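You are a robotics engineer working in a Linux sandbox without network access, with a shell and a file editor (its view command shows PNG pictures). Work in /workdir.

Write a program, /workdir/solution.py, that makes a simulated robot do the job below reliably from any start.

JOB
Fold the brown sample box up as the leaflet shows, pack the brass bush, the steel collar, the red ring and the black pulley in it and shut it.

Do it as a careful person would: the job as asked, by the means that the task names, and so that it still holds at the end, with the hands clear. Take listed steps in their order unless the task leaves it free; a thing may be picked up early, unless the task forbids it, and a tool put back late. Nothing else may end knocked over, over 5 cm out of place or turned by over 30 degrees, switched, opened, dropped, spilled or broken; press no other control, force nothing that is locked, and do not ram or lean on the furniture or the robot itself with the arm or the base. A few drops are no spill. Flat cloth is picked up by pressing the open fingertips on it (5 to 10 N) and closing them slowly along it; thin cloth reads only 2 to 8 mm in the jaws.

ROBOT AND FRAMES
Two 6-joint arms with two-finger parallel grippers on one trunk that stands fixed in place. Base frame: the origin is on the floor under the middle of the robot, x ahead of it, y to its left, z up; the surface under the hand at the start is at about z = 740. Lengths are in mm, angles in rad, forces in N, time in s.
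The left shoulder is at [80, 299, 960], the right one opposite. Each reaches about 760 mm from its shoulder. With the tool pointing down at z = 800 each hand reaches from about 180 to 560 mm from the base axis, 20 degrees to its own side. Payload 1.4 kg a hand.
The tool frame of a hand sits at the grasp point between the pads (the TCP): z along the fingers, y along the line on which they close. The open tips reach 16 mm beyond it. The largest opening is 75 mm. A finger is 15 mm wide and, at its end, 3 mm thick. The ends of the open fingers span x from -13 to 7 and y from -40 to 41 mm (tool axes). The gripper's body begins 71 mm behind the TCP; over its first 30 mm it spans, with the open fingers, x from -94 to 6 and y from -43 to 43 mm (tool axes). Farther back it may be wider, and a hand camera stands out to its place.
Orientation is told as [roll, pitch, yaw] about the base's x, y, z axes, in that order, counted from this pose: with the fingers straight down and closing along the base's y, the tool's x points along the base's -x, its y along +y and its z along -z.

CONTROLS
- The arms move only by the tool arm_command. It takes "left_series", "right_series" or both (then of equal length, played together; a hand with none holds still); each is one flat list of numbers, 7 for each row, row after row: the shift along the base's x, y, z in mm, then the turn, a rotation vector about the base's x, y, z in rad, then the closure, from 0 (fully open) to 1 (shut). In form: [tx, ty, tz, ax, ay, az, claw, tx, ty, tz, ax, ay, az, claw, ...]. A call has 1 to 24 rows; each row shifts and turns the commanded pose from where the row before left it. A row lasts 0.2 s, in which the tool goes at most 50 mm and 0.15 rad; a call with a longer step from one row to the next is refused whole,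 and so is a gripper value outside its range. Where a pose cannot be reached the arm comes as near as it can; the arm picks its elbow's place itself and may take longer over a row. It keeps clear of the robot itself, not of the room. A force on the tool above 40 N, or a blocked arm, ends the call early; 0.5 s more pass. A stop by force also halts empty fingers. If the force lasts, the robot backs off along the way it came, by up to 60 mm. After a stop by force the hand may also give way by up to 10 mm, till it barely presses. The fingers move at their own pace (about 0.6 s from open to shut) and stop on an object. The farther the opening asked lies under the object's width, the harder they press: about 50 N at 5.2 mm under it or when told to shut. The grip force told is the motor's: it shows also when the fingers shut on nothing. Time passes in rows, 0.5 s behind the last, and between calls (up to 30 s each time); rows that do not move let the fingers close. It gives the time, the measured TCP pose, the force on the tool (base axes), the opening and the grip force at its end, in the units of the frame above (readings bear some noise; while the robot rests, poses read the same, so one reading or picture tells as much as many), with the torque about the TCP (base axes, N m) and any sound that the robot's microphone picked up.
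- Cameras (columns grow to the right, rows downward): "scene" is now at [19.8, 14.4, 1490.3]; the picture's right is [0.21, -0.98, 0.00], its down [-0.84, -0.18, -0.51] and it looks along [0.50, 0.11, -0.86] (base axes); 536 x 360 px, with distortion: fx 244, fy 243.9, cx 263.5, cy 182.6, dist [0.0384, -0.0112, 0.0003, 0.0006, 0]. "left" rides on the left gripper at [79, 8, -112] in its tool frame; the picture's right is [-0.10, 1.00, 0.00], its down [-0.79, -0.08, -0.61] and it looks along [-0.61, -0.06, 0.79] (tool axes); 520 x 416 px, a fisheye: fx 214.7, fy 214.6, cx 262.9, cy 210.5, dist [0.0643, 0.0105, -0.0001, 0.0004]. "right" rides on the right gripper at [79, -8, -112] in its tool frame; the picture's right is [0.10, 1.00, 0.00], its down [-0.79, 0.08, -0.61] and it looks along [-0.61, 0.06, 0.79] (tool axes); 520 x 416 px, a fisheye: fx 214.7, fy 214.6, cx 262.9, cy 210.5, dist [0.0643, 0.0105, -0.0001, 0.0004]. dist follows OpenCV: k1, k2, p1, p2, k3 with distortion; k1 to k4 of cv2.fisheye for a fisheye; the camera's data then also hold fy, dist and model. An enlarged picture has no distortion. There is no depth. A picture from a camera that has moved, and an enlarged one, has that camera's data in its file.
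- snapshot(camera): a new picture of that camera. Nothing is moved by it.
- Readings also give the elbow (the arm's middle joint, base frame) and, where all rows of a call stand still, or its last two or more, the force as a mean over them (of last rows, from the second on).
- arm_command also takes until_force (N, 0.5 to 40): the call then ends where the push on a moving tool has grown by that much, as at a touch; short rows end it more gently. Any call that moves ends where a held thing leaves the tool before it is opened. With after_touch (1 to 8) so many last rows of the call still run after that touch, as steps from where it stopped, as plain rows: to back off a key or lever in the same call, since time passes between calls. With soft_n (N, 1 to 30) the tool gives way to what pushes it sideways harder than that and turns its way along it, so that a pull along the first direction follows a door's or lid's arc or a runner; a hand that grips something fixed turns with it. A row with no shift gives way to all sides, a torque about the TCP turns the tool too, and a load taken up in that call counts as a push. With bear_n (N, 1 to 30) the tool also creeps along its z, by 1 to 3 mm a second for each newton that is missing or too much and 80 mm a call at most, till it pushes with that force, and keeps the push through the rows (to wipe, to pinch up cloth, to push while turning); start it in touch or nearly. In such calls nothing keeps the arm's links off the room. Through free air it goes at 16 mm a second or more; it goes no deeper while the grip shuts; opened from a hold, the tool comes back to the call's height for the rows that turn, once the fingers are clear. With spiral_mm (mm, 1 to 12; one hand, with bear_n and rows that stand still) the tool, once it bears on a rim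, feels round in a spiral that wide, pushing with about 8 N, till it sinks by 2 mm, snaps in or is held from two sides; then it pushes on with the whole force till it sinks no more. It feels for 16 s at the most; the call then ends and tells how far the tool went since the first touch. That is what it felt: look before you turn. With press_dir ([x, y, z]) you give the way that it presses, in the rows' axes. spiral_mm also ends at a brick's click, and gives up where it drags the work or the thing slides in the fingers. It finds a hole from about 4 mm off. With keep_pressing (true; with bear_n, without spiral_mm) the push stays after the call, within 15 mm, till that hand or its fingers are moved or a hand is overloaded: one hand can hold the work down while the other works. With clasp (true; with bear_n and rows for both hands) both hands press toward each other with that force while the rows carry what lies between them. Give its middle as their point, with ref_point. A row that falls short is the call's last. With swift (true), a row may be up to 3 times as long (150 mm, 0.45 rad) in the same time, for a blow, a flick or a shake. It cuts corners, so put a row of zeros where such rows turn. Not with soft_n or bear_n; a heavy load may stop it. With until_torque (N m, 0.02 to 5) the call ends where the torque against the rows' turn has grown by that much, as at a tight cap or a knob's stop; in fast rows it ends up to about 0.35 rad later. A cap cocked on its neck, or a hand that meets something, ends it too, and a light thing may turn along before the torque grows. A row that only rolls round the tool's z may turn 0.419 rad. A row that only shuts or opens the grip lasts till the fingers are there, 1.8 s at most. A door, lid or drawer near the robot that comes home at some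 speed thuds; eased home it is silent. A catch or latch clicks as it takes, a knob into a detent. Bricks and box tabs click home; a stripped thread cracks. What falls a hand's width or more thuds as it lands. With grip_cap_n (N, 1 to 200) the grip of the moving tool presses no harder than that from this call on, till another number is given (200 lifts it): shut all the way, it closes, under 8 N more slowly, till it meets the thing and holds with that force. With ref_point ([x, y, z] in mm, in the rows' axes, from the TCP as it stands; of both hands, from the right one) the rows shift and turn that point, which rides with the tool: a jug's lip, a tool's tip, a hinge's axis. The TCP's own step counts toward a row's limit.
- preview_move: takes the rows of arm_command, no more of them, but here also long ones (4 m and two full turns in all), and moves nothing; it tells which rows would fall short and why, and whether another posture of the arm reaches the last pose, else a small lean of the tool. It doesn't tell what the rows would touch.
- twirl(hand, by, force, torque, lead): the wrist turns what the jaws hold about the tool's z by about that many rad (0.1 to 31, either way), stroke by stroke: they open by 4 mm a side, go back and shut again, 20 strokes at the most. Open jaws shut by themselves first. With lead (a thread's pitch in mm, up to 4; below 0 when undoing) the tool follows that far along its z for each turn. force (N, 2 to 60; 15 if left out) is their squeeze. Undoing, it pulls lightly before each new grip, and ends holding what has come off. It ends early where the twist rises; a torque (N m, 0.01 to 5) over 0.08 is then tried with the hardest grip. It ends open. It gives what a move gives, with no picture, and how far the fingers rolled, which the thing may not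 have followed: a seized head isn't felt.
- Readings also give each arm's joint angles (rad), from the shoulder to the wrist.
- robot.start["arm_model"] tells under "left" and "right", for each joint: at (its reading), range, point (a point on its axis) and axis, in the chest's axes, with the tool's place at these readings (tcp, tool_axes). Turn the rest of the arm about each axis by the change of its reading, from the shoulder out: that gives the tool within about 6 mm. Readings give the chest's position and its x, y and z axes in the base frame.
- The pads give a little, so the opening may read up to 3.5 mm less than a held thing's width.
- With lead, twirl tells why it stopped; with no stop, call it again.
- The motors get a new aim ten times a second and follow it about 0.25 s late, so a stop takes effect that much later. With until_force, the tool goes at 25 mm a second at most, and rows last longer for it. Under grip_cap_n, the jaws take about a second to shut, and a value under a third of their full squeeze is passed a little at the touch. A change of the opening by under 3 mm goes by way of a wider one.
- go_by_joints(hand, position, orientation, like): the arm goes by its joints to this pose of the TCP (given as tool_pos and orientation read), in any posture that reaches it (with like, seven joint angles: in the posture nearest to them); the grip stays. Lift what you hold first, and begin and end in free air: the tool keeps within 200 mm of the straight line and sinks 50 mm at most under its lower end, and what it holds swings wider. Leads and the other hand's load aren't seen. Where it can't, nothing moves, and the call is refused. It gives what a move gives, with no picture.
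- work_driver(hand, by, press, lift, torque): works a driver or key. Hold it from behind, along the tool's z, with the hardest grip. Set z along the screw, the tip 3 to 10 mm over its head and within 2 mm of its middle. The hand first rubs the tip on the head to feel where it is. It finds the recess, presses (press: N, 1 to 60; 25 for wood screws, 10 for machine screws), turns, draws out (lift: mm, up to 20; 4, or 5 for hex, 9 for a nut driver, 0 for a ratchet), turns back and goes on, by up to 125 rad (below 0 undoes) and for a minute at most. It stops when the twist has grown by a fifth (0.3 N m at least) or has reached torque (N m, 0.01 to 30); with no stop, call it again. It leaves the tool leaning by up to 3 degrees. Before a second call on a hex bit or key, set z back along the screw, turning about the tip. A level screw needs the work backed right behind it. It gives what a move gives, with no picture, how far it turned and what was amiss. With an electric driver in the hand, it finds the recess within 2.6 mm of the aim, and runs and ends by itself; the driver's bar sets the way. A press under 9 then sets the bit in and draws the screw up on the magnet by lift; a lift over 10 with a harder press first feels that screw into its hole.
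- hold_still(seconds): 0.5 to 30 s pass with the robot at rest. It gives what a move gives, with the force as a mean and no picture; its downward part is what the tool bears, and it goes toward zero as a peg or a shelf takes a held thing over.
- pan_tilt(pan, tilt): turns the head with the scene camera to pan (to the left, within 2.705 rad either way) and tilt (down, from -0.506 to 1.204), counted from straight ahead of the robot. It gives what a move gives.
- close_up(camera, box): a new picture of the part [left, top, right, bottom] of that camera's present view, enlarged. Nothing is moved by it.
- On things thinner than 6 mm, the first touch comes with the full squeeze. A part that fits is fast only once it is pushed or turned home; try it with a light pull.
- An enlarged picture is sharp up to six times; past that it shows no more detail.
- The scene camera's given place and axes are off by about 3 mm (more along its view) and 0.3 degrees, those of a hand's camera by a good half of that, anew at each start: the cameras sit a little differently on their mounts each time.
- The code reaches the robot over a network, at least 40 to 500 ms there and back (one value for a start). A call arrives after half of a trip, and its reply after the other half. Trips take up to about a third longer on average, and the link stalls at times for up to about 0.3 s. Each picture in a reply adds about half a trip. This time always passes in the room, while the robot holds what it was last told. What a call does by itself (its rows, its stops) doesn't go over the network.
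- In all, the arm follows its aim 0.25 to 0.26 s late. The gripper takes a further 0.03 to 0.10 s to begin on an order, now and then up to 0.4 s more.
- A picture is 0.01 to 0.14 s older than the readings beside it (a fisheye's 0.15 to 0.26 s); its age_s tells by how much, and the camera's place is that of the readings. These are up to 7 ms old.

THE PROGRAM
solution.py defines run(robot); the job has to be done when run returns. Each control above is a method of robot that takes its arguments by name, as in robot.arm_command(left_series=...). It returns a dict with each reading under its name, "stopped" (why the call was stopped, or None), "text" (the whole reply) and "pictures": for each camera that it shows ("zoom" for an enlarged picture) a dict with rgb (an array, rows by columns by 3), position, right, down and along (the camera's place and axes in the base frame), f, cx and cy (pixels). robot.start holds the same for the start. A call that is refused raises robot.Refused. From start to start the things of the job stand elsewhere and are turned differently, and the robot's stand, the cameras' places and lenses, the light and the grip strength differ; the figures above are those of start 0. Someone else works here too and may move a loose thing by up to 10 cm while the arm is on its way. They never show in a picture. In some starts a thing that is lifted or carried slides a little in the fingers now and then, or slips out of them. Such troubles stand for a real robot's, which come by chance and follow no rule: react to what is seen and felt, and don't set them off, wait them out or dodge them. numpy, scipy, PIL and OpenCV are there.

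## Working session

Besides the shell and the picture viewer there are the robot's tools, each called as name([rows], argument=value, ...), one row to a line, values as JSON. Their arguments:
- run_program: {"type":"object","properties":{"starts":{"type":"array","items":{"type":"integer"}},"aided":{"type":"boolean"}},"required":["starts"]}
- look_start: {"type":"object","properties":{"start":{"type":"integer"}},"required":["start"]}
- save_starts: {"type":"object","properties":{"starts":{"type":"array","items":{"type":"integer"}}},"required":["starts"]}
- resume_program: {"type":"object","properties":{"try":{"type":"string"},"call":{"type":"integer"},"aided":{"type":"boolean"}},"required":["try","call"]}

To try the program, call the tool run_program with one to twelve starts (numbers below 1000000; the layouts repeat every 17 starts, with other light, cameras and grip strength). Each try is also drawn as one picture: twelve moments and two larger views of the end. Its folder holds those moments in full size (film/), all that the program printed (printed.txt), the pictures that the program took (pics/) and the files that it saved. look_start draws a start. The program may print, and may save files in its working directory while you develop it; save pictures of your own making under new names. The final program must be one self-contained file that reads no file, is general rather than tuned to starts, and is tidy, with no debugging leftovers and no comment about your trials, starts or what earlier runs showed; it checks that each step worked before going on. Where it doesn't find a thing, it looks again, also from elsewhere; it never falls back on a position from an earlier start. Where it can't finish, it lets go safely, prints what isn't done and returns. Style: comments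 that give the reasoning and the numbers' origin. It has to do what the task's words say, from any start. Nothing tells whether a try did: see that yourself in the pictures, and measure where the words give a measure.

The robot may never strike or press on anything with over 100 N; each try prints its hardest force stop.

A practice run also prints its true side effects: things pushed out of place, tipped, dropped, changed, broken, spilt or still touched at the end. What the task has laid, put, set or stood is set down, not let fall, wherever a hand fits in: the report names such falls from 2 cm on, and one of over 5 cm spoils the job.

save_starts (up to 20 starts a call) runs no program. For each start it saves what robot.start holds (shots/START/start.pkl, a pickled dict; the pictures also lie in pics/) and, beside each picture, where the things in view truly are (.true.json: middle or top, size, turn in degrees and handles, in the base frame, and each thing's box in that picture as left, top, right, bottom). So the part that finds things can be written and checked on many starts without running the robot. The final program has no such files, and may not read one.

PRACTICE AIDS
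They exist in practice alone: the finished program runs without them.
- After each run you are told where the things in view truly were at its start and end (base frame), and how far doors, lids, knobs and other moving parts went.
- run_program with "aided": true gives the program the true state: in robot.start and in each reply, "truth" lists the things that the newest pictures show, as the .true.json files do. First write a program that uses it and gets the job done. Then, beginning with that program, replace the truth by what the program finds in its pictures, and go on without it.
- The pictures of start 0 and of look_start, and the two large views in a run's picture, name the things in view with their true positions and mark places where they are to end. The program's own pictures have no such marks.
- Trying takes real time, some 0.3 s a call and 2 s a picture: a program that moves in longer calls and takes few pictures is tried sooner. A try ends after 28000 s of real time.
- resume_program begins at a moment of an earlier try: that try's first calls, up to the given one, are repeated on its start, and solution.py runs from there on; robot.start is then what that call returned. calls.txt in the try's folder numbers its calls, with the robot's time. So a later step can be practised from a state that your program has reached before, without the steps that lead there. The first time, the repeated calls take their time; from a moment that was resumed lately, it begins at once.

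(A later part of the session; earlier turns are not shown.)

```bash
cd /workdir; ls -R runs/002_start0; cat runs/002_start0/calls.txt; python3 -c "
from PIL import Image
import glob
fs=sorted(glob.glob('runs/002_start0/pics/*zoom*.png'));print(fs,[Image.open(f).size for f in fs])
W=Image.new('RGB',(1800,1400))
for i,f in enumerate(fs[1:5]):
    im=Image.open(f); im=im.resize((900,int(900*im.size[1]/im.size[0])),Image.LANCZOS);W.paste(im,((i%2)*900,(i//2)*700))
W.save('v/a.png')
"
```

```text
runs/002_start0:
calls.txt
film
film.png
pics
printed.txt
solution.py

runs/002_start0/film:
00_0s.png
01_0s.png
02_0s.png
03_3s.png
04_3s.png
05_3s.png
06_3s.png
07_3s.png
08_3s.png
09_5s.png
10_5s.png
11_5s.png

runs/002_start0/pics:
000_left.json
000_left.png
000_right.json
000_right.png
000_scene.json
000_scene.png
002_scene.json
002_scene.png
003_zoom.json
003_zoom.png
004_zoom.json
004_zoom.png
005_zoom.json
005_zoom.png
006_zoom.json
006_zoom.png
007_zoom.json
007_zoom.png
008_zoom.json
008_zoom.png
1 2.9 s arm_command
2 3.1 s snapshot
3 3.4 s close_up
4 3.6 s close_up
5 3.9 s close_up
6 4.2 s close_up
7 4.5 s close_up
8 4.8 s close_up
['runs/002_start0/pics/003_zoom.png', 'runs/002_start0/pics/004_zoom.png', 'runs/002_start0/pics/005_zoom.png', 'runs/002_start0/pics/006_zoom.png', 'runs/002_start0/pics/007_zoom.png', 'runs/002_start0/pics/008_zoom.png'] [(536, 357), (536, 357), (536, 357), (536, 357), (536, 357), (536, 357)]
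```

View /workdir/v/a.png

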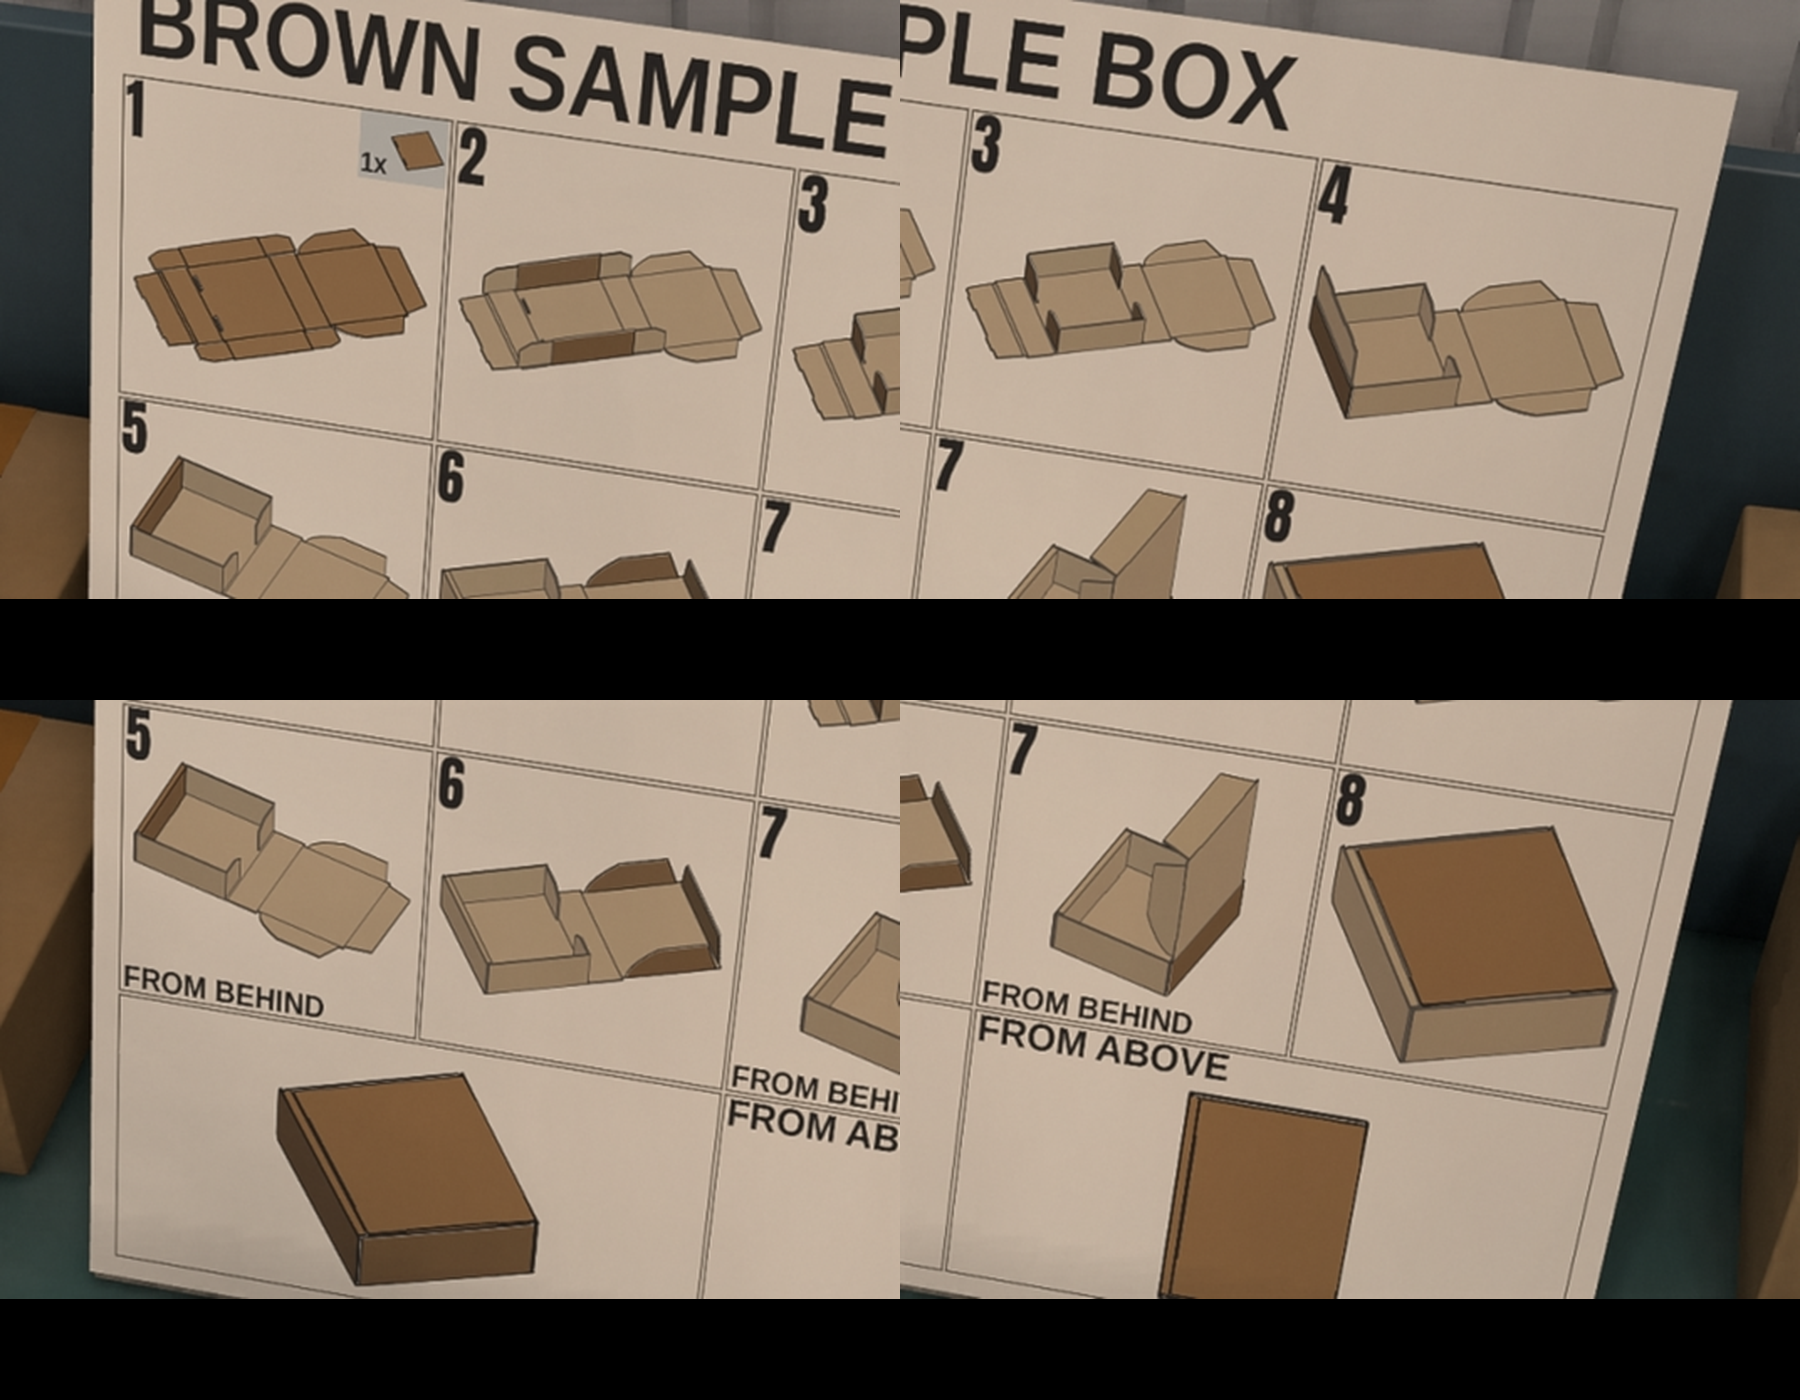

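View /workdir/runs/002_start0/film.png

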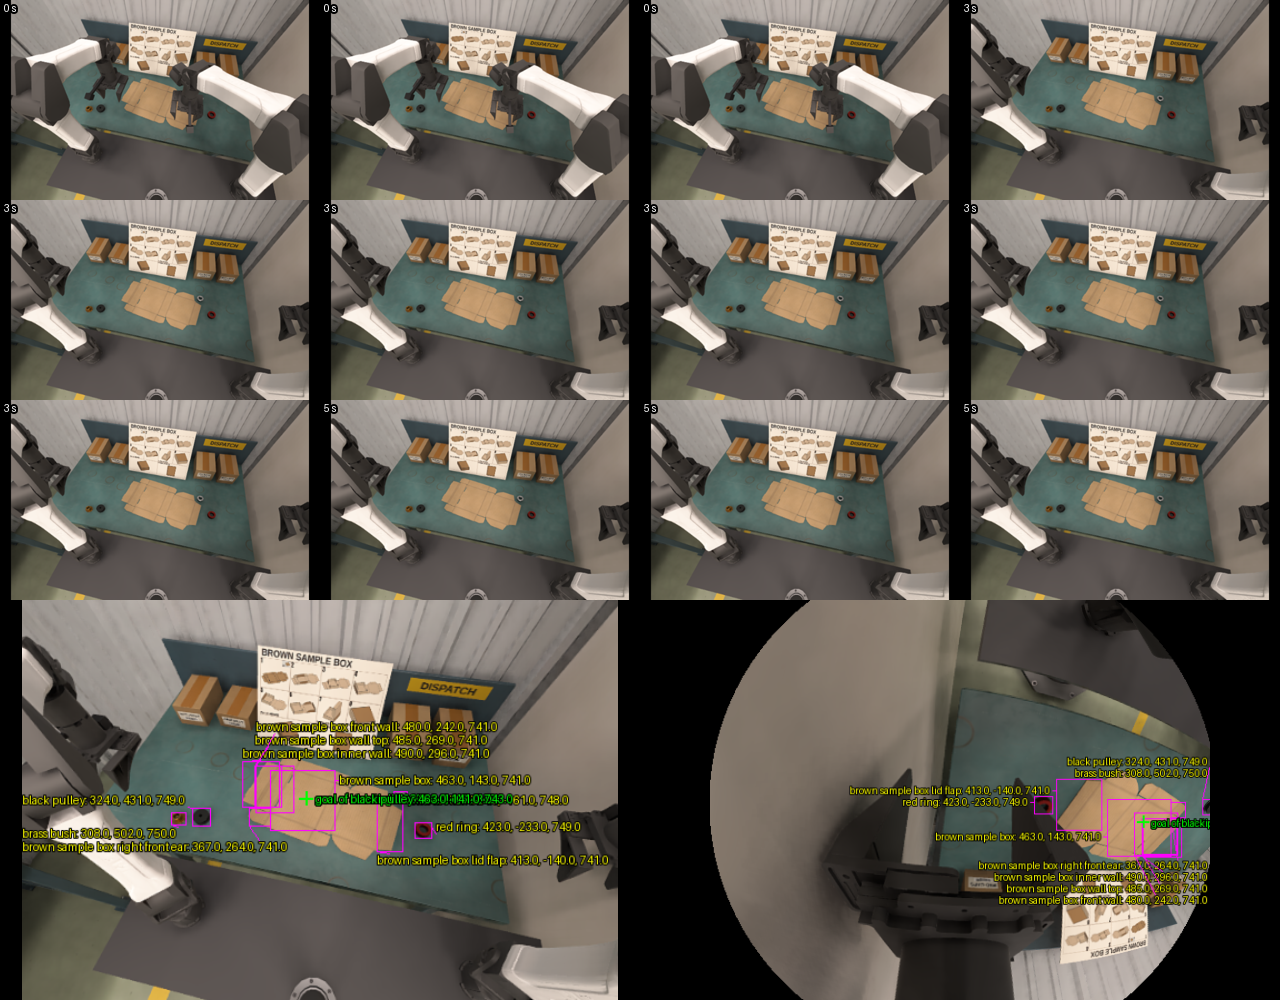

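```bash
cd /workdir; mkdir -p dev; cat > dev/cam.py <<'E'
import numpy as np, cv2, json
from PIL import Image
def load(path):
    p=json.load(open(path.replace('.png','.json')))
    p['rgb']=np.array(Image.open(path).convert('RGB'))
    for k in ('position','right','down','along'): p[k]=np.array(p[k],float)
    return p
def project(p,X):
    X=np.asarray(X,float); d=X-p['position']
    x=d@p['right'];y=d@p['down'];z=d@p['along']
    m=p.get('model'); k=p.get('dist')
    if m=='fisheye':
        r=np.hypot(x,y)+1e-9; th=np.arctan2(r,z)
        td=th*(1+k[0]*th**2+k[1]*th**4+k[2]*th**6+k[3]*th**8)
        a=x/r*td;b=y/r*td
    else:
        a=x/z;b=y/z
        if m=='radial':
            r2=a*a+b*b; g=1+k[0]*r2+k[1]*r2**2+k[4]*r2**3
            a,b=a*g+2*k[2]*a*b+k[3]*(r2+2*a*a), b*g+k[2]*(r2+2*b*b)+2*k[3]*a*b
    return np.stack([p['f']*a+p['cx'],p.get('fy',p['f'])*b+p['cy']],-1)
def ortho(p,c,yaw,ur,vr,res,z=743):
    u=np.arange(ur[0],ur[1],res);v=np.arange(vr[0],vr[1],res)
    U,V=np.meshgrid(u,v)
    cs,sn=np.cos(yaw),np.sin(yaw)
    X=np.stack([c[0]+cs*U-sn*V,c[1]+sn*U+cs*V,np.full_like(U,z,dtype=float)],-1)
    q=project(p,X).astype(np.float32)
    return cv2.remap(p['rgb'],q[...,0],q[...,1],cv2.INTER_CUBIC)
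E
python3 -c "
import sys;sys.path.insert(0,'dev')
from cam import *
p=load('runs/002_start0/pics/008_zoom.png')
o=ortho(p,[463,143],np.radians(170),(-170,170),(-200,330),1/3)
for v in range(-200,330,50):
    cv2.line(o,(0,(v+200)*3),(20,(v+200)*3),(255,255,0));cv2.putText(o,str(v),(22,(v+200)*3+5),0,0.5,(255,255,0))
for u in range(-150,170,50):
    cv2.line(o,((u+170)*3,0),((u+170)*3,20),(255,255,0));cv2.putText(o,str(u),((u+170)*3,35),0,0.5,(255,255,0))
Image.fromarray(o).save('v/a.png')
"
```

```text
(no output)
```

View /workdir/v/a.png

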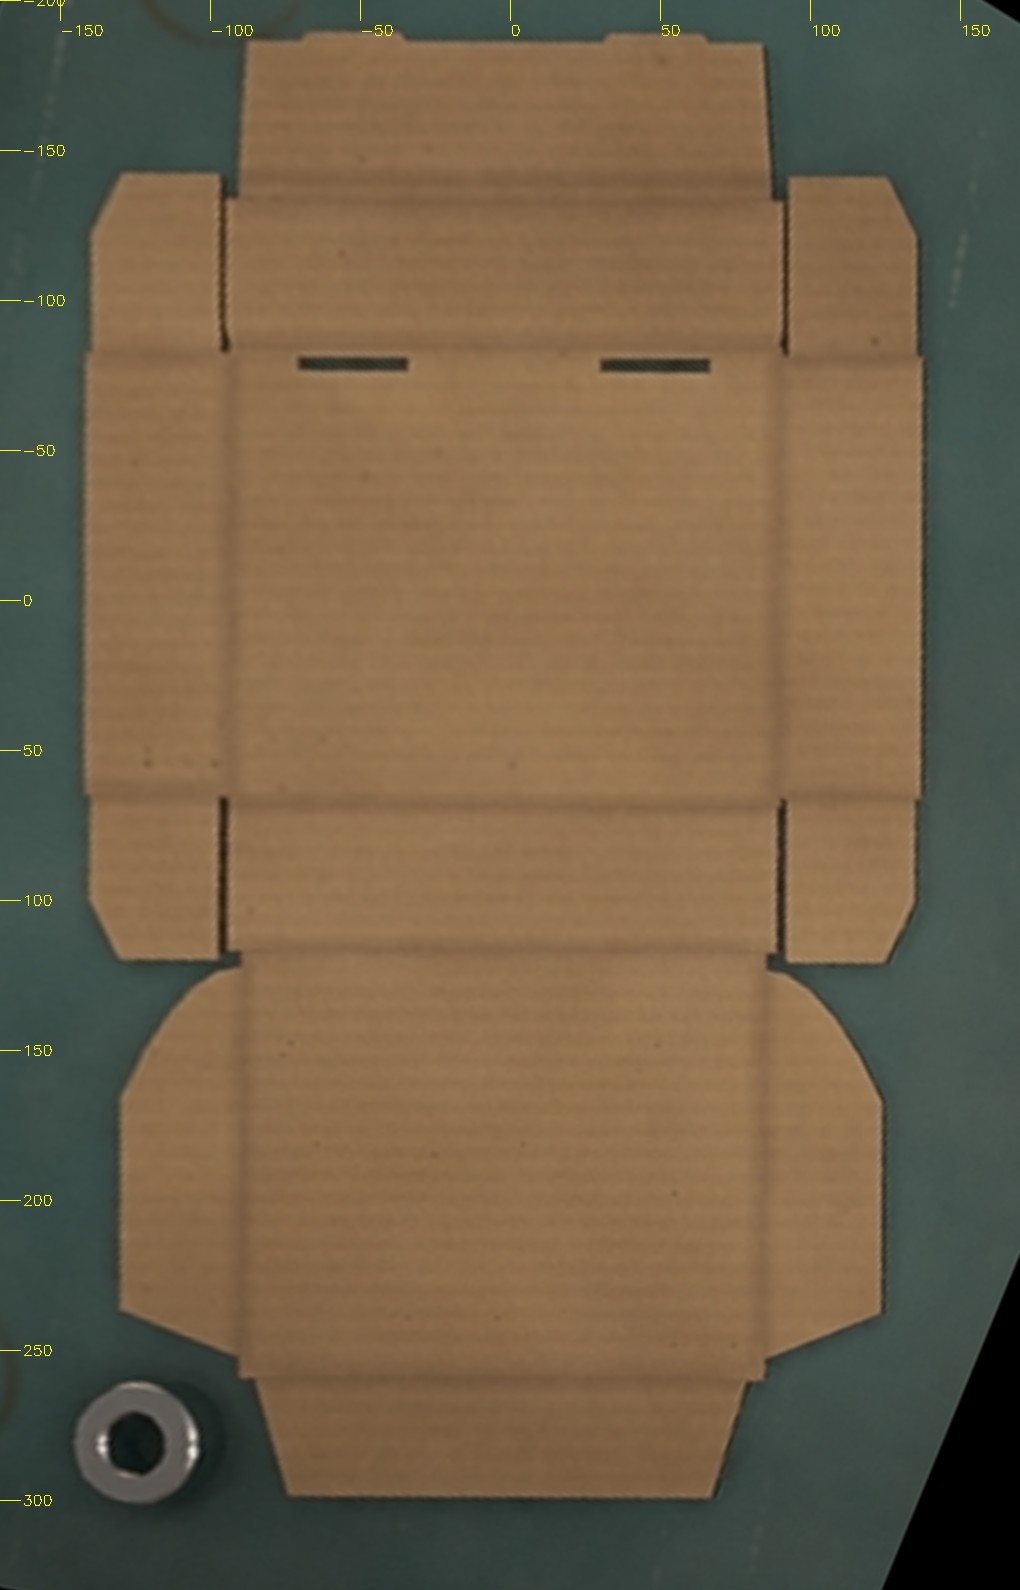

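```bash
cd /workdir
cat > dev/kin.py <<'E'
import numpy as np
from scipy.spatial.transform import Rotation as Rot
R0=np.diag([-1.,1,-1])
def rv(v): return Rot.from_rotvec(v).as_matrix()
def rlog(R): return Rot.from_matrix(R).as_rotvec()
def ori2R(o): return Rot.from_euler('xyz',o).as_matrix()@R0
def R2ori(R): return Rot.from_matrix(R@R0).as_euler('xyz')
IDX=[0,1,3,4,5,6]
def rod(a,t):
    c,s=np.cos(t),np.sin(t);x,y,z=a;C=1-c
    return np.array([[c+x*x*C,x*y*C-z*s,x*z*C+y*s],[y*x*C+z*s,c+y*y*C,y*z*C-x*s],[z*x*C-y*s,z*y*C+x*s,c+z*z*C]])
class Kin:
    def __init__(s,m,chest):
        s.at=np.array(m['at'])[IDX];s.rng=np.array(m['range'])[IDX]
        s.pt=np.array(m['point'])[IDX]+chest;s.ax=np.array(m['axis'])[IDX];s.ax/=np.linalg.norm(s.ax,axis=1)[:,None]
        s.tcp=np.array(m['tcp'])+chest;s.R=Rot.from_matrix(np.array(m['tool_axes']).T).as_matrix()
    def fk(s,q,full=False):
        R=np.eye(3);t=np.zeros(3);P=[];A=[]
        for i in range(6):
            P.append(R@s.pt[i]+t);A.append(R@s.ax[i])
            Ri=rod(s.ax[i],q[i]-s.at[i]); t=t+R@(s.pt[i]-Ri@s.pt[i]);R=R@Ri
        p=R@s.tcp+t;Rt=R@s.R
        return (p,Rt,np.array(P),np.array(A)) if full else (p,Rt)
    def jac(s,q):
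        p,R,P,A=s.fk(q,True)
        return p,R,np.vstack([np.cross(A,p-P).T,A.T])
    def ik(s,p,R,q=None,n=60):
        q=np.array(s.at if q is None else q,float)
        W=np.array([1,1,1,200,200,200.])
        for _ in range(n):
            p1,R1,J=s.jac(q);e=np.r_[p-p1,rlog(R@R1.T)]*W;J=J*W[:,None]
            if np.linalg.norm(e)<0.05:break
            dq=np.linalg.solve(J.T@J+25*np.eye(6),J.T@e);dq*=min(1,0.4/np.abs(dq).max())
            q=np.clip(q+dq,s.rng[:,0],s.rng[:,1])
        return q,np.linalg.norm(e)
E
python3 -c "
import sys;sys.path.insert(0,'dev')
from kin import *
import pickle
np.set_printoptions(precision=3,suppress=True,linewidth=150)
s=pickle.load(open('shots/0/start.pkl','rb'))
K={h:Kin(s['arm_model'][h],np.array(s['chest position'])) for h in ('left','right')}
for i in range(17):
  t=pickle.load(open(f'shots/{i}/start.pkl','rb'))
  for h in K:
    p,R=K[h].fk(np.array(t[h+'_joint angles'])[IDX]);print(i,h,p-t[h+'_tool_pos'],R2ori(R)-t[h+'_orientation'],end=' ')
  print()
k=K['left']
print(k.fk(np.array([0,0,np.pi/2,np.pi/2,np.pi/2,0]),True))
for tilt in (0,0.3,0.6,-0.3,-0.6):
  print('tilt outward',tilt)
  for r in range(100,760,50):
    q,e=k.ik(np.array([60+r,300,756.]),rv([0,-tilt,0])@R0)
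    print(r,q,round(e,1))
"
cat > solution.py <<'E'
import numpy as np, os, sys
def run(robot):
    print(os.getcwd(), os.listdir('.'), sys.path)
    try:
        sys.path.insert(0,'/workdir/dev'); import kin; print('import ok')
    except Exception as e: print(e)
E
```

```text
0 left [-0.006  0.291  0.053] [0.002 0.    0.   ] 0 right [0.057 0.047 0.032] [ 0.002 -0.     0.   ] 
1 left [-0.387 -0.615 -0.208] [-0.001  0.002 -0.002] 1 right [-0.395 -0.152 -0.367] [-0.001  0.002  0.   ] 
2 left [-0.796 -0.168 -0.087] [-0.001  0.002  0.   ] 2 right [-0.468  0.313 -0.276] [-0.001  0.002  0.001] 
3 left [-0.076  0.178 -0.401] [0.002 0.001 0.   ] 3 right [-0.42   0.128  0.24 ] [0.001 0.    0.001] 
4 left [-0.859  0.061 -0.455] [0.001 0.001 0.   ] 4 right [-0.649  0.072 -0.241] [-0.001  0.001  0.001] 
5 left [-0.167 -0.079 -0.303] [ 0.    -0.001 -0.001] 5 right [-0.044  0.177 -0.322] [-0.002 -0.     0.002] 
6 left [-0.272  0.009  0.042] [ 0.001 -0.002  0.   ] 6 right [-0.476  0.424 -0.149] [0.    0.001 0.002] 
7 left [-0.121  0.219 -0.181] [ 0.001 -0.     0.   ] 7 right [ 0.194  0.314 -0.102] [-0.    -0.001 -0.001] 
8 left [-0.417  0.292  0.212] [-0.001 -0.     0.002] 8 right [0.119 0.062 0.098] [0.001 0.    0.001] 
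9 left [-0.366 -0.296 -0.324] [-0.001  0.002 -0.001] 9 right [-0.298 -0.056 -0.257] [0.001 0.001 0.   ] 
10 left [-0.22  -0.207  0.203] [ 0.    -0.001  0.   ] 10 right [-0.355  0.334 -0.143] [ 0.001 -0.001  0.   ] 
11 left [-0.469 -0.232 -0.202] [-0.001  0.001  0.   ] 11 right [-0.021  0.209 -0.074] [-0.    -0.001  0.002] 
12 left [-0.177  0.289  0.111] [-0.001 -0.     0.   ] 12 right [-0.17   0.244 -0.125] [-0.     0.001 -0.001] 
13 left [-0.254  0.373  0.438] [-0.002 -0.     0.   ] 13 right [-0.221  0.228  0.236] [ 0.001 -0.001  0.001] 
14 left [-0.421  0.574  0.165] [ 0. -0.  0.] 14 right [ 0.06   0.451 -0.025] [ 0.    -0.     0.001] 
15 left [-0.421 -0.043  0.135] [-0.001  0.     0.   ] 15 right [-0.511  0.501 -0.509] [0.001 0.002 0.002] 
16 left [-0.222 -0.092  0.351] [-0.001 -0.001  0.   ] 16 right [-0.126 -0.069  0.286] [-0.  0.  0.] 
(array([ 280.831,  299.971, 1043.595]), array([[-1., -0., -0.],
       [-0.,  1., -0.],
       [ 0., -0., -1.]]), array([[  59.8  ,  300.   ,  919.   ],
       [  79.809,  299.927,  959.9  ],
       [  79.815,  299.951, 1223.887],
       [ 324.826,  299.945, 1283.881],
       [ 364.291,  300.017, 1209.903],
       [ 324.769,  300.038, 1174.566]]), array([[ 0.,  0., -1.],
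       [-0.,  1.,  0.],
       [-0.,  1., -0.],
       [-0.,  1., -0.],
       [ 1.,  0., -0.],
       [ 0.,  0.,  1.]]))
tilt outward 0
100 [-0.     0.055  2.877  0.209  1.571 -0.   ] 0.0
150 [-0.     0.207  2.679  0.255  1.571 -0.   ] 0.0
200 [-0.     0.34   2.472  0.329  1.571 -0.   ] 0.0
250 [-0.     0.469  2.252  0.421  1.571 -0.   ] 0.0
300 [-0.     0.6    2.014  0.527  1.571 -0.   ] 0.0
350 [-0.     0.74   1.751  0.651  1.571 -0.   ] 0.0
400 [-0.     0.899  1.443  0.799  1.571 -0.   ] 0.0
450 [-0.     1.104  1.04   0.998  1.571 -0.   ] 0.0
500 [-0.     1.406  0.435  1.297  1.571 -0.   ] 11.1
550 [-0.     1.364  0.529  1.225  1.571 -0.   ] 55.2
600 [-0.     1.39   0.485  1.232  1.571 -0.   ] 102.7
650 [ 0.     1.405  0.46   1.228  1.571 -0.   ] 149.9
700 [0.    1.417 0.441 1.221 1.571 0.   ] 196.7
750 [0.    1.421 0.435 1.208 1.571 0.   ] 243.3
tilt outward 0.3
100 [-0.    -0.366  3.054  0.072  1.571 -0.   ] 42.2
150 [-0.    -0.049  2.961 -0.071  1.571 -0.   ] 0.0
200 [-0.     0.128  2.769 -0.055  1.571 -0.   ] 0.0
250 [-0.     0.27   2.567  0.005  1.571 -0.   ] 0.0
300 [-0.     0.402  2.353  0.087  1.571 -0.   ] 0.0
350 [-0.     0.532  2.125  0.185  1.571 -0.   ] 0.0
400 [-0.     0.668  1.875  0.299  1.571 -0.   ] 0.0
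450 [-0.     0.818  1.59   0.433  1.571 -0.   ] 0.0
500 [-0.     0.997  1.242  0.603  1.571 -0.   ] 0.0
550 [-0.     1.269  0.7    0.873  1.571 -0.   ] 0.0
600 [-0.     1.355  0.539  0.931  1.571 -0.   ] 33.9
650 [-0.     1.388  0.485  0.94   1.571 -0.   ] 81.3
700 [-0.     1.406  0.459  0.936  1.571 -0.   ] 128.5
750 [ 0.     1.42   0.438  0.931  1.571 -0.   ] 176.3
tilt outward 0.6
100 [-0.001 -1.536  3.054  0.96   1.57  -0.001] 71.4
150 [-0.    -0.415  3.054 -0.289  1.571 -0.   ] 102.2
200 [-0.     0.066  3.054 -0.586  1.571 -0.   ] 3.9
250 [-0.     0.198  2.866 -0.522  1.571 -0.   ] 0.0
300 [-0.     0.314  2.663 -0.435  1.571 -0.   ] 0.0
350 [-0.     0.427  2.452 -0.338  1.571 -0.   ] 0.0
400 [-0.     0.543  2.229 -0.23   1.571 -0.   ] 0.0
450 [-0.     0.666  1.988 -0.113  1.571 -0.   ] 0.0
500 [-0.     0.801  1.72   0.02   1.571 -0.   ] 0.0
550 [-0.     0.959  1.405  0.178  1.571 -0.   ] 0.0
600 [-0.     1.169  0.982  0.391  1.571 -0.   ] 0.0
650 [-0.     1.355  0.618  0.538  1.571 -0.   ] 13.5
700 [-0.     1.412  0.504  0.603  1.571 -0.   ] 61.7
750 [-0.     1.439  0.457  0.612  1.571 -0.   ] 110.0
tilt outward -0.3
100 [-0.     0.375  2.614  0.453  1.571 -0.   ] 0.0
150 [-0.     0.481  2.4    0.56   1.571 -0.   ] 0.0
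200 [-0.     0.594  2.173  0.674  1.571 -0.   ] 0.0
250 [-0.     0.716  1.927  0.799  1.571 -0.   ] 0.0
300 [-0.     0.853  1.649  0.939  1.571 -0.   ] 0.0
350 [-0.     1.018  1.316  1.108  1.571 -0.   ] 0.0
400 [-0.     1.253  0.838  1.351  1.571 -0.   ] 0.0
450 [-0.     1.362  0.604  1.362  1.571 -0.   ] 31.1
500 [-0.     1.394  0.537  1.343  1.571 -0.   ] 53.6
550 [-0.     1.419  0.485  1.343  1.571 -0.   ] 93.1
600 [ 0.     1.43   0.461  1.341  1.571 -0.   ] 137.7
650 [0.    1.438 0.443 1.339 1.571 0.   ] 184.0
700 [0.    1.44  0.435 1.338 1.571 0.   ] 231.8
750 [0.    1.439 0.435 1.336 1.571 0.   ] 280.4
tilt outward -0.6
100 [-0.     0.674  2.354  0.713  1.571 -0.   ] 0.0
150 [-0.     0.76   2.125  0.857  1.571 -0.   ] 0.0
200 [-0.     0.864  1.874  1.003  1.571 -0.   ] 0.0
250 [-0.     0.99   1.589  1.163  1.571 -0.   ] 0.0
300 [-0.     1.151  1.239  1.352  1.571 -0.   ] 0.0
350 [-0.     1.415  0.677  1.536  1.571 -0.   ] 35.7
400 [-0.     1.404  0.626  1.446  1.571 -0.   ] 91.1
450 [-0.     1.431  0.557  1.357  1.571 -0.   ] 90.4
500 [-0.     1.45   0.503  1.355  1.571 -0.   ] 105.9
550 [ 0.     1.463  0.462  1.353  1.571 -0.   ] 133.9
600 [ 0.     1.466  0.444  1.351  1.571 -0.   ] 169.7
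650 [0.    1.465 0.435 1.348 1.57  0.   ] 210.3
700 [0.    1.461 0.435 1.345 1.57  0.   ] 254.0
750 [0.    1.457 0.435 1.343 1.57  0.   ] 299.4
```

run_program(starts=[0])

```text
start 0: the program ran to its end; ended at 0 s after 0 calls; force stops 0; side effects: none; picture: runs/003_start0/film.png
truly, at the start (base frame, mm): brown sample box middle [463.0, 143.0, 741.0], turned 170.0 degrees; brass bush middle [308.0, 502.0, 750.0], turned 49.0 degrees; brown sample box inside top [463.0, 141.0, 743.0], turned 170.0 degrees; steel collar middle [524.0, -161.0, 748.0], turned 71.0 degrees; red ring middle [423.0, -233.0, 749.0], turned 56.0 degrees; black pulley middle [324.0, 431.0, 749.0], turned 2.0 degrees; brown sample box right lid wing middle [325.0, -35.0, 741.0], turned to 0.0 degrees (shut 90.0, open 0.0); brown sample box right front ear middle [367.0, 264.0, 741.0], turned to -0.0 degrees (shut 90.0, open 0.0); brown sample box right back ear middle [332.0, 64.0, 741.0], turned to 0.0 degrees (shut 90.0, open 0.0); brown sample box right side middle [349.0, 163.0, 741.0], turned to 0.0 degrees (shut 90.0, open 0.0); brown sample box lid middle [429.0, -50.0, 741.0], turned to 0.0 degrees (shut 90.0, open 0.0); brown sample box lid flap middle [413.0, -140.0, 741.0], turned to 0.0 degrees (shut 90.0, open 0.0); brown sample box wall top middle [485.0, 269.0, 741.0], turned to -0.0 degrees (shut 90.0, open 0.0); brown sample box front wall middle [480.0, 242.0, 741.0], turned to -0.0 degrees (shut 90.0, open 0.0); brown sample box inner wall middle [490.0, 296.0, 741.0], turned to 0.0 degrees (shut 90.0, open 0.0); brown sample box back wall middle [446.0, 44.0, 741.0], turned to -0.0 degrees (shut 90.0, open 0.0)
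truly, at the end (base frame, mm): brown sample box middle [463.0, 143.0, 741.0], turned 170.0 degrees; brass bush middle [308.0, 502.0, 750.0], turned 49.0 degrees; brown sample box inside top [463.0, 141.0, 743.0], turned 170.0 degrees; steel collar middle [524.0, -161.0, 748.0], turned 71.0 degrees; red ring middle [423.0, -233.0, 749.0], turned 56.0 degrees; black pulley middle [324.0, 431.0, 749.0], turned 2.0 degrees; brown sample box right lid wing middle [325.0, -35.0, 741.0], turned to 0.0 degrees (shut 90.0, open 0.0); brown sample box right front ear middle [367.0, 264.0, 741.0], turned to -0.0 degrees (shut 90.0, open 0.0); brown sample box right back ear middle [332.0, 64.0, 741.0], turned to 0.0 degrees (shut 90.0, open 0.0); brown sample box right side middle [349.0, 163.0, 741.0], turned to 0.0 degrees (shut 90.0, open 0.0); brown sample box lid middle [429.0, -50.0, 741.0], turned to 0.0 degrees (shut 90.0, open 0.0); brown sample box lid flap middle [413.0, -140.0, 741.0], turned to 0.0 degrees (shut 90.0, open 0.0); brown sample box wall top middle [485.0, 269.0, 741.0], turned to -0.0 degrees (shut 90.0, open 0.0); brown sample box front wall middle [480.0, 242.0, 741.0], turned to -0.0 degrees (shut 90.0, open 0.0); brown sample box inner wall middle [490.0, 296.0, 741.0], turned to 0.0 degrees (shut 90.0, open 0.0); brown sample box back wall middle [446.0, 44.0, 741.0], turned to -0.0 degrees (shut 90.0, open 0.0)
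truly, parts that move: brown sample box right lid wing turns from 90 (shut) to 0 (open) degrees: 0 at the start, 0 to 0 on the way, 0 at the end; brown sample box right front ear turns from 90 (shut) to 0 (open) degrees: -0 at the start, -0 to -0 on the way, -0 at the end; brown sample box right back ear turns from 90 (shut) to 0 (open) degrees: 0 at the start, 0 to 0 on the way, 0 at the end; brown sample box right side turns from 90 (shut) to 0 (open) degrees: 0 at the start, 0 to 0 on the way, 0 at the end; brown sample box lid turns from 90 (shut) to 0 (open) degrees: 0 at the start, 0 to 0 on the way, 0 at the end; brown sample box lid flap turns from 90 (shut) to 0 (open) degrees: 0 at the start, 0 to 0 on the way, 0 at the end; brown sample box wall top turns from 90 (shut) to 0 (open) degrees: -0 at the start, -0 to -0 on the way, -0 at the end; brown sample box front wall turns from 90 (shut) to 0 (open) degrees: -0 at the start, -0 to -0 on the way, -0 at the end
import ok
```

```bash
cd /workdir; cat > dev/mot.py <<'E'
import numpy as np
from kin import *
HANDS=('left','right')
class Bot:
    def __init__(s,robot,verbose=True):
        s.robot=robot;s.r=robot.start;s.verbose=verbose
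        import pickle
        st=robot.start if 'arm_model' in robot.start else pickle.load(open('/workdir/shots/0/start.pkl','rb'))
        s.kin={h:Kin(st['arm_model'][h],np.array(st['chest position'])) for h in HANDS}
        s.cmd={h:s.read(h) for h in HANDS}
        s.claw={h:float(np.clip(1-s.r[h+'_grip_width']/75,0,1)) for h in HANDS}
    def read(s,h): return np.array(s.r[h+'_tool_pos']),ori2R(s.r[h+'_orientation'])
    def q(s,h): return np.array(s.r[h+'_joint angles'])[IDX]
    def rows(s,h,way,step,turn):
        p,R=s.cmd[h];c=s.claw[h];out=[]
        for w in way:
            p1=p if w[0] is None else np.array(w[0],float);R1=R if w[1] is None else w[1];c=c if len(w)<3 or w[2] is None else w[2]
            a=rlog(R1@R.T);n=int(max(1,np.ceil(np.linalg.norm(p1-p)/step),np.ceil(np.linalg.norm(a)/turn)))
            out+=[list((p1-p)/n)+list(a/n)+[c]]*n;p,R=p1,R1
        return out
    def go(s,step=40,turn=0.14,**kw):
        ser={h:s.rows(h,kw.pop(h),step,turn) for h in HANDS if h in kw}
        n=max(len(v) for v in ser.values())
        for h,v in ser.items(): v+=[[0]*6+[v[-1][6]]]*(n-len(v))
        for i in range(0,n,24):
            s.r=s.robot.arm_command(**{h+'_series':[float(x) for row in v[i:i+24] for x in row] for h,v in ser.items()},**kw)
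            for h,v in ser.items():
                p,R=s.cmd[h]
                for row in v[i:i+24]: p=p+row[:3];R=rv(row[3:6])@R;s.claw[h]=row[6]
                s.cmd[h]=(p,R)
            extra=[l for l in s.r['text'].split('\n') if not l.startswith(('t:','left_','right_','chest','head','left joints','right joints','stops so far'))]
            if extra and s.verbose: print('   >',' | '.join(extra))
            if 'commanded pose is now the measured' in s.r['text']:
                for h in ser: s.cmd[h]=s.read(h)
            if s.r['stopped']: return False
        return True
    def show(s,h,tag=''):
        p,R=s.read(h);pc,Rc=s.cmd[h]
        print(tag,h[0],'t',s.r['t'],'p',p.round(1),'-cmd',(p-pc).round(1),np.degrees(rlog(R@Rc.T)).round(1),'F',s.r[h+'_force'],'w',s.r[h+'_grip_width'])
    def zoom(s,X,half,cam='scene'):
        from cam import project
        if getattr(s,'sc',None) is None or cam!='scene':
            p=s.robot.snapshot(camera=cam)['pictures'][cam]
            if cam=='scene': s.sc=p
        else: p=s.sc
        c=project(p,X);w=half*p['f']/np.linalg.norm(np.array(X)-p['position'])
        return s.robot.close_up(camera=cam,box=[float(c[0]-w),float(c[1]-w*.67),float(c[0]+w),float(c[1]+w*.67)])
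E
cat > solution.py <<'E'
import numpy as np, os, sys
sys.path.insert(0,'/workdir/dev')
from mot import *
np.set_printoptions(precision=2,suppress=True,linewidth=150)
def run(robot):
    b=Bot(robot)
    b.go(left=[([250,450,1000],R0)])
    b.show('left')
    # right hand points along +y, roll it under the scene camera
    P=np.array([330,80,1020.])
    z=np.array([0,1.,0]); view=P-np.array([20,14,1490.]); view[1]=0; view/=np.linalg.norm(view)
    y=-view if np.cross(-view,z)[0]<0 else view
    R=np.c_[np.cross(y,z),y,z]
    print(R, b.kin['right'].ik(P,R))
    b.go(right=[(P,R,1.0)]); b.show('right')
    b.zoom(P-z*50,140)
    b.zoom(P-z*20,70)
    robot.snapshot(camera='right')
    R2=R@rv([0,0,np.pi/2])
    if b.kin['right'].ik(P,R2,b.q('right'))[1]>1 or R2[2,0]<0: R2=R@rv([0,0,-np.pi/2])
    b.go(right=[(P,R2,1.0)]); b.show('right')
    b.zoom(P-z*50,140)
    b.zoom(P-z*20,70)
    b.go(right=[(P,R2,0.0),(None,None),(None,None),(None,None)]); b.show('right')
    b.zoom(P-z*50,140)
    b.zoom(P-z*20,70)
E
```

```text
(no output)
```

run_program(starts=[0], aided=true)

```text
start 0: the program ran to its end; ended at 13 s after 12 calls; force stops 0; side effects: none; picture: runs/004_start0/film.png
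truly, at the start (base frame, mm): brown sample box middle [463.0, 143.0, 741.0], turned 170.0 degrees; brass bush middle [308.0, 502.0, 750.0], turned 49.0 degrees; brown sample box inside top [463.0, 141.0, 743.0], turned 170.0 degrees; steel collar middle [524.0, -161.0, 748.0], turned 71.0 degrees; red ring middle [423.0, -233.0, 749.0], turned 56.0 degrees; black pulley middle [324.0, 431.0, 749.0], turned 2.0 degrees; brown sample box right lid wing middle [325.0, -35.0, 741.0], turned to 0.0 degrees (shut 90.0, open 0.0); brown sample box right front ear middle [367.0, 264.0, 741.0], turned to -0.0 degrees (shut 90.0, open 0.0); brown sample box right back ear middle [332.0, 64.0, 741.0], turned to 0.0 degrees (shut 90.0, open 0.0); brown sample box right side middle [349.0, 163.0, 741.0], turned to 0.0 degrees (shut 90.0, open 0.0); brown sample box lid middle [429.0, -50.0, 741.0], turned to 0.0 degrees (shut 90.0, open 0.0); brown sample box lid flap middle [413.0, -140.0, 741.0], turned to 0.0 degrees (shut 90.0, open 0.0); brown sample box wall top middle [485.0, 269.0, 741.0], turned to -0.0 degrees (shut 90.0, open 0.0); brown sample box front wall middle [480.0, 242.0, 741.0], turned to -0.0 degrees (shut 90.0, open 0.0); brown sample box inner wall middle [490.0, 296.0, 741.0], turned to 0.0 degrees (shut 90.0, open 0.0); brown sample box back wall middle [446.0, 44.0, 741.0], turned to -0.0 degrees (shut 90.0, open 0.0)
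truly, at the end (base frame, mm): brown sample box middle [463.0, 143.0, 741.0], turned 170.0 degrees; brass bush middle [308.0, 502.0, 750.0], turned 49.0 degrees; brown sample box inside top [463.0, 141.0, 743.0], turned 170.0 degrees; steel collar middle [524.0, -161.0, 748.0], turned 71.0 degrees; red ring middle [423.0, -233.0, 749.0], turned 56.0 degrees; black pulley middle [324.0, 431.0, 749.0], turned 2.0 degrees; brown sample box right back ear middle [332.0, 64.0, 741.0], turned to 0.0 degrees (shut 90.0, open 0.0); brown sample box right side middle [349.0, 163.0, 741.0], turned to 0.0 degrees (shut 90.0, open 0.0); brown sample box back wall middle [446.0, 44.0, 741.0], turned to -0.0 degrees (shut 90.0, open 0.0); brown sample box right lid wing middle [325.0, -35.0, 741.0], turned to 0.0 degrees (shut 90.0, open 0.0); brown sample box lid middle [429.0, -50.0, 741.0], turned to 0.0 degrees (shut 90.0, open 0.0); brown sample box right front ear middle [367.0, 264.0, 741.0], turned to -0.0 degrees (shut 90.0, open 0.0); brown sample box front wall middle [480.0, 242.0, 741.0], turned to -0.0 degrees (shut 90.0, open 0.0); brown sample box left back ear middle [559.0, 24.0, 741.0], turned to 0.0 degrees (shut 90.0, open 0.0); brown sample box lid flap middle [413.0, -140.0, 741.0], turned to 0.0 degrees (shut 90.0, open 0.0); brown sample box wall top middle [485.0, 269.0, 741.0], turned to -0.0 degrees (shut 90.0, open 0.0)
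truly, parts that move: brown sample box right lid wing turns from 90 (shut) to 0 (open) degrees: 0 at the start, 0 to 0 on the way, 0 at the end; brown sample box right front ear turns from 90 (shut) to 0 (open) degrees: -0 at the start, -0 to -0 on the way, -0 at the end; brown sample box right back ear turns from 90 (shut) to 0 (open) degrees: 0 at the start, 0 to 0 on the way, 0 at the end; brown sample box right side turns from 90 (shut) to 0 (open) degrees: 0 at the start, 0 to 0 on the way, 0 at the end; brown sample box lid turns from 90 (shut) to 0 (open) degrees: 0 at the start, 0 to 0 on the way, 0 at the end; brown sample box lid flap turns from 90 (shut) to 0 (open) degrees: 0 at the start, 0 to 0 on the way, 0 at the end; brown sample box wall top turns from 90 (shut) to 0 (open) degrees: -0 at the start, -0 to -0 on the way, -0 at the end; brown sample box front wall turns from 90 (shut) to 0 (open) degrees: -0 at the start, -0 to -0 on the way, -0 at the end
 l t 1.6 p [ 251.   449.7 1000.2] -cmd [ 1.  -0.3  0.2] [ 0.2 -0.  -0.2] F [-0.7, -0.7, -2.2] w 75.0
[[-0.83 -0.55  0.  ]
 [ 0.   -0.    1.  ]
 [-0.55  0.83  0.  ]] (array([ 0.61,  0.34,  2.18, -0.95,  0.61,  0.99]), np.float64(0.006830662279249789))
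 r t 4.9 p [ 331.1   80.5 1021.8] -cmd [1.1 0.5 1.8] [ 0.1 -0.3 -0.3] F [-2.1, -1.2, 1.4] w 0.0
 r t 9.3 p [ 332.    79.1 1019.2] -cmd [ 2.  -0.9 -0.8] [0.  0.2 0. ] F [-0.5, -0.5, 1.1] w 0.0
 r t 11.9 p [ 332.    79.5 1019.4] -cmd [ 2.  -0.5 -0.6] [ 0.   0.2 -0.1] F [0.8, 0.3, 0.1] w 74.8
```

```bash
cd /workdir; cat > dev/m.py <<'E'
# montage: m.py cols scale files...
import sys
from PIL import Image, ImageDraw
cols=int(sys.argv[1]);sc=float(sys.argv[2]);fs=sys.argv[3:]
ims=[Image.open(f).convert('RGB') for f in fs]
ims=[i.resize((int(i.size[0]*sc),int(i.size[1]*sc)),Image.LANCZOS) for i in ims]
w=max(i.size[0] for i in ims);h=max(i.size[1] for i in ims)
W=Image.new('RGB',(w*cols,h*((len(ims)+cols-1)//cols)))
for k,i in enumerate(ims):
    ImageDraw.Draw(i).text((3,3),fs[k].split('/')[-1][:-4],fill=(255,255,0));W.paste(i,((k%cols)*w,(k//cols)*h))
W.save('/workdir/v/a.png')
E
python3 dev/m.py 2 1.3 runs/004_start0/pics/*zoom.png
```

```text
(no output)
```

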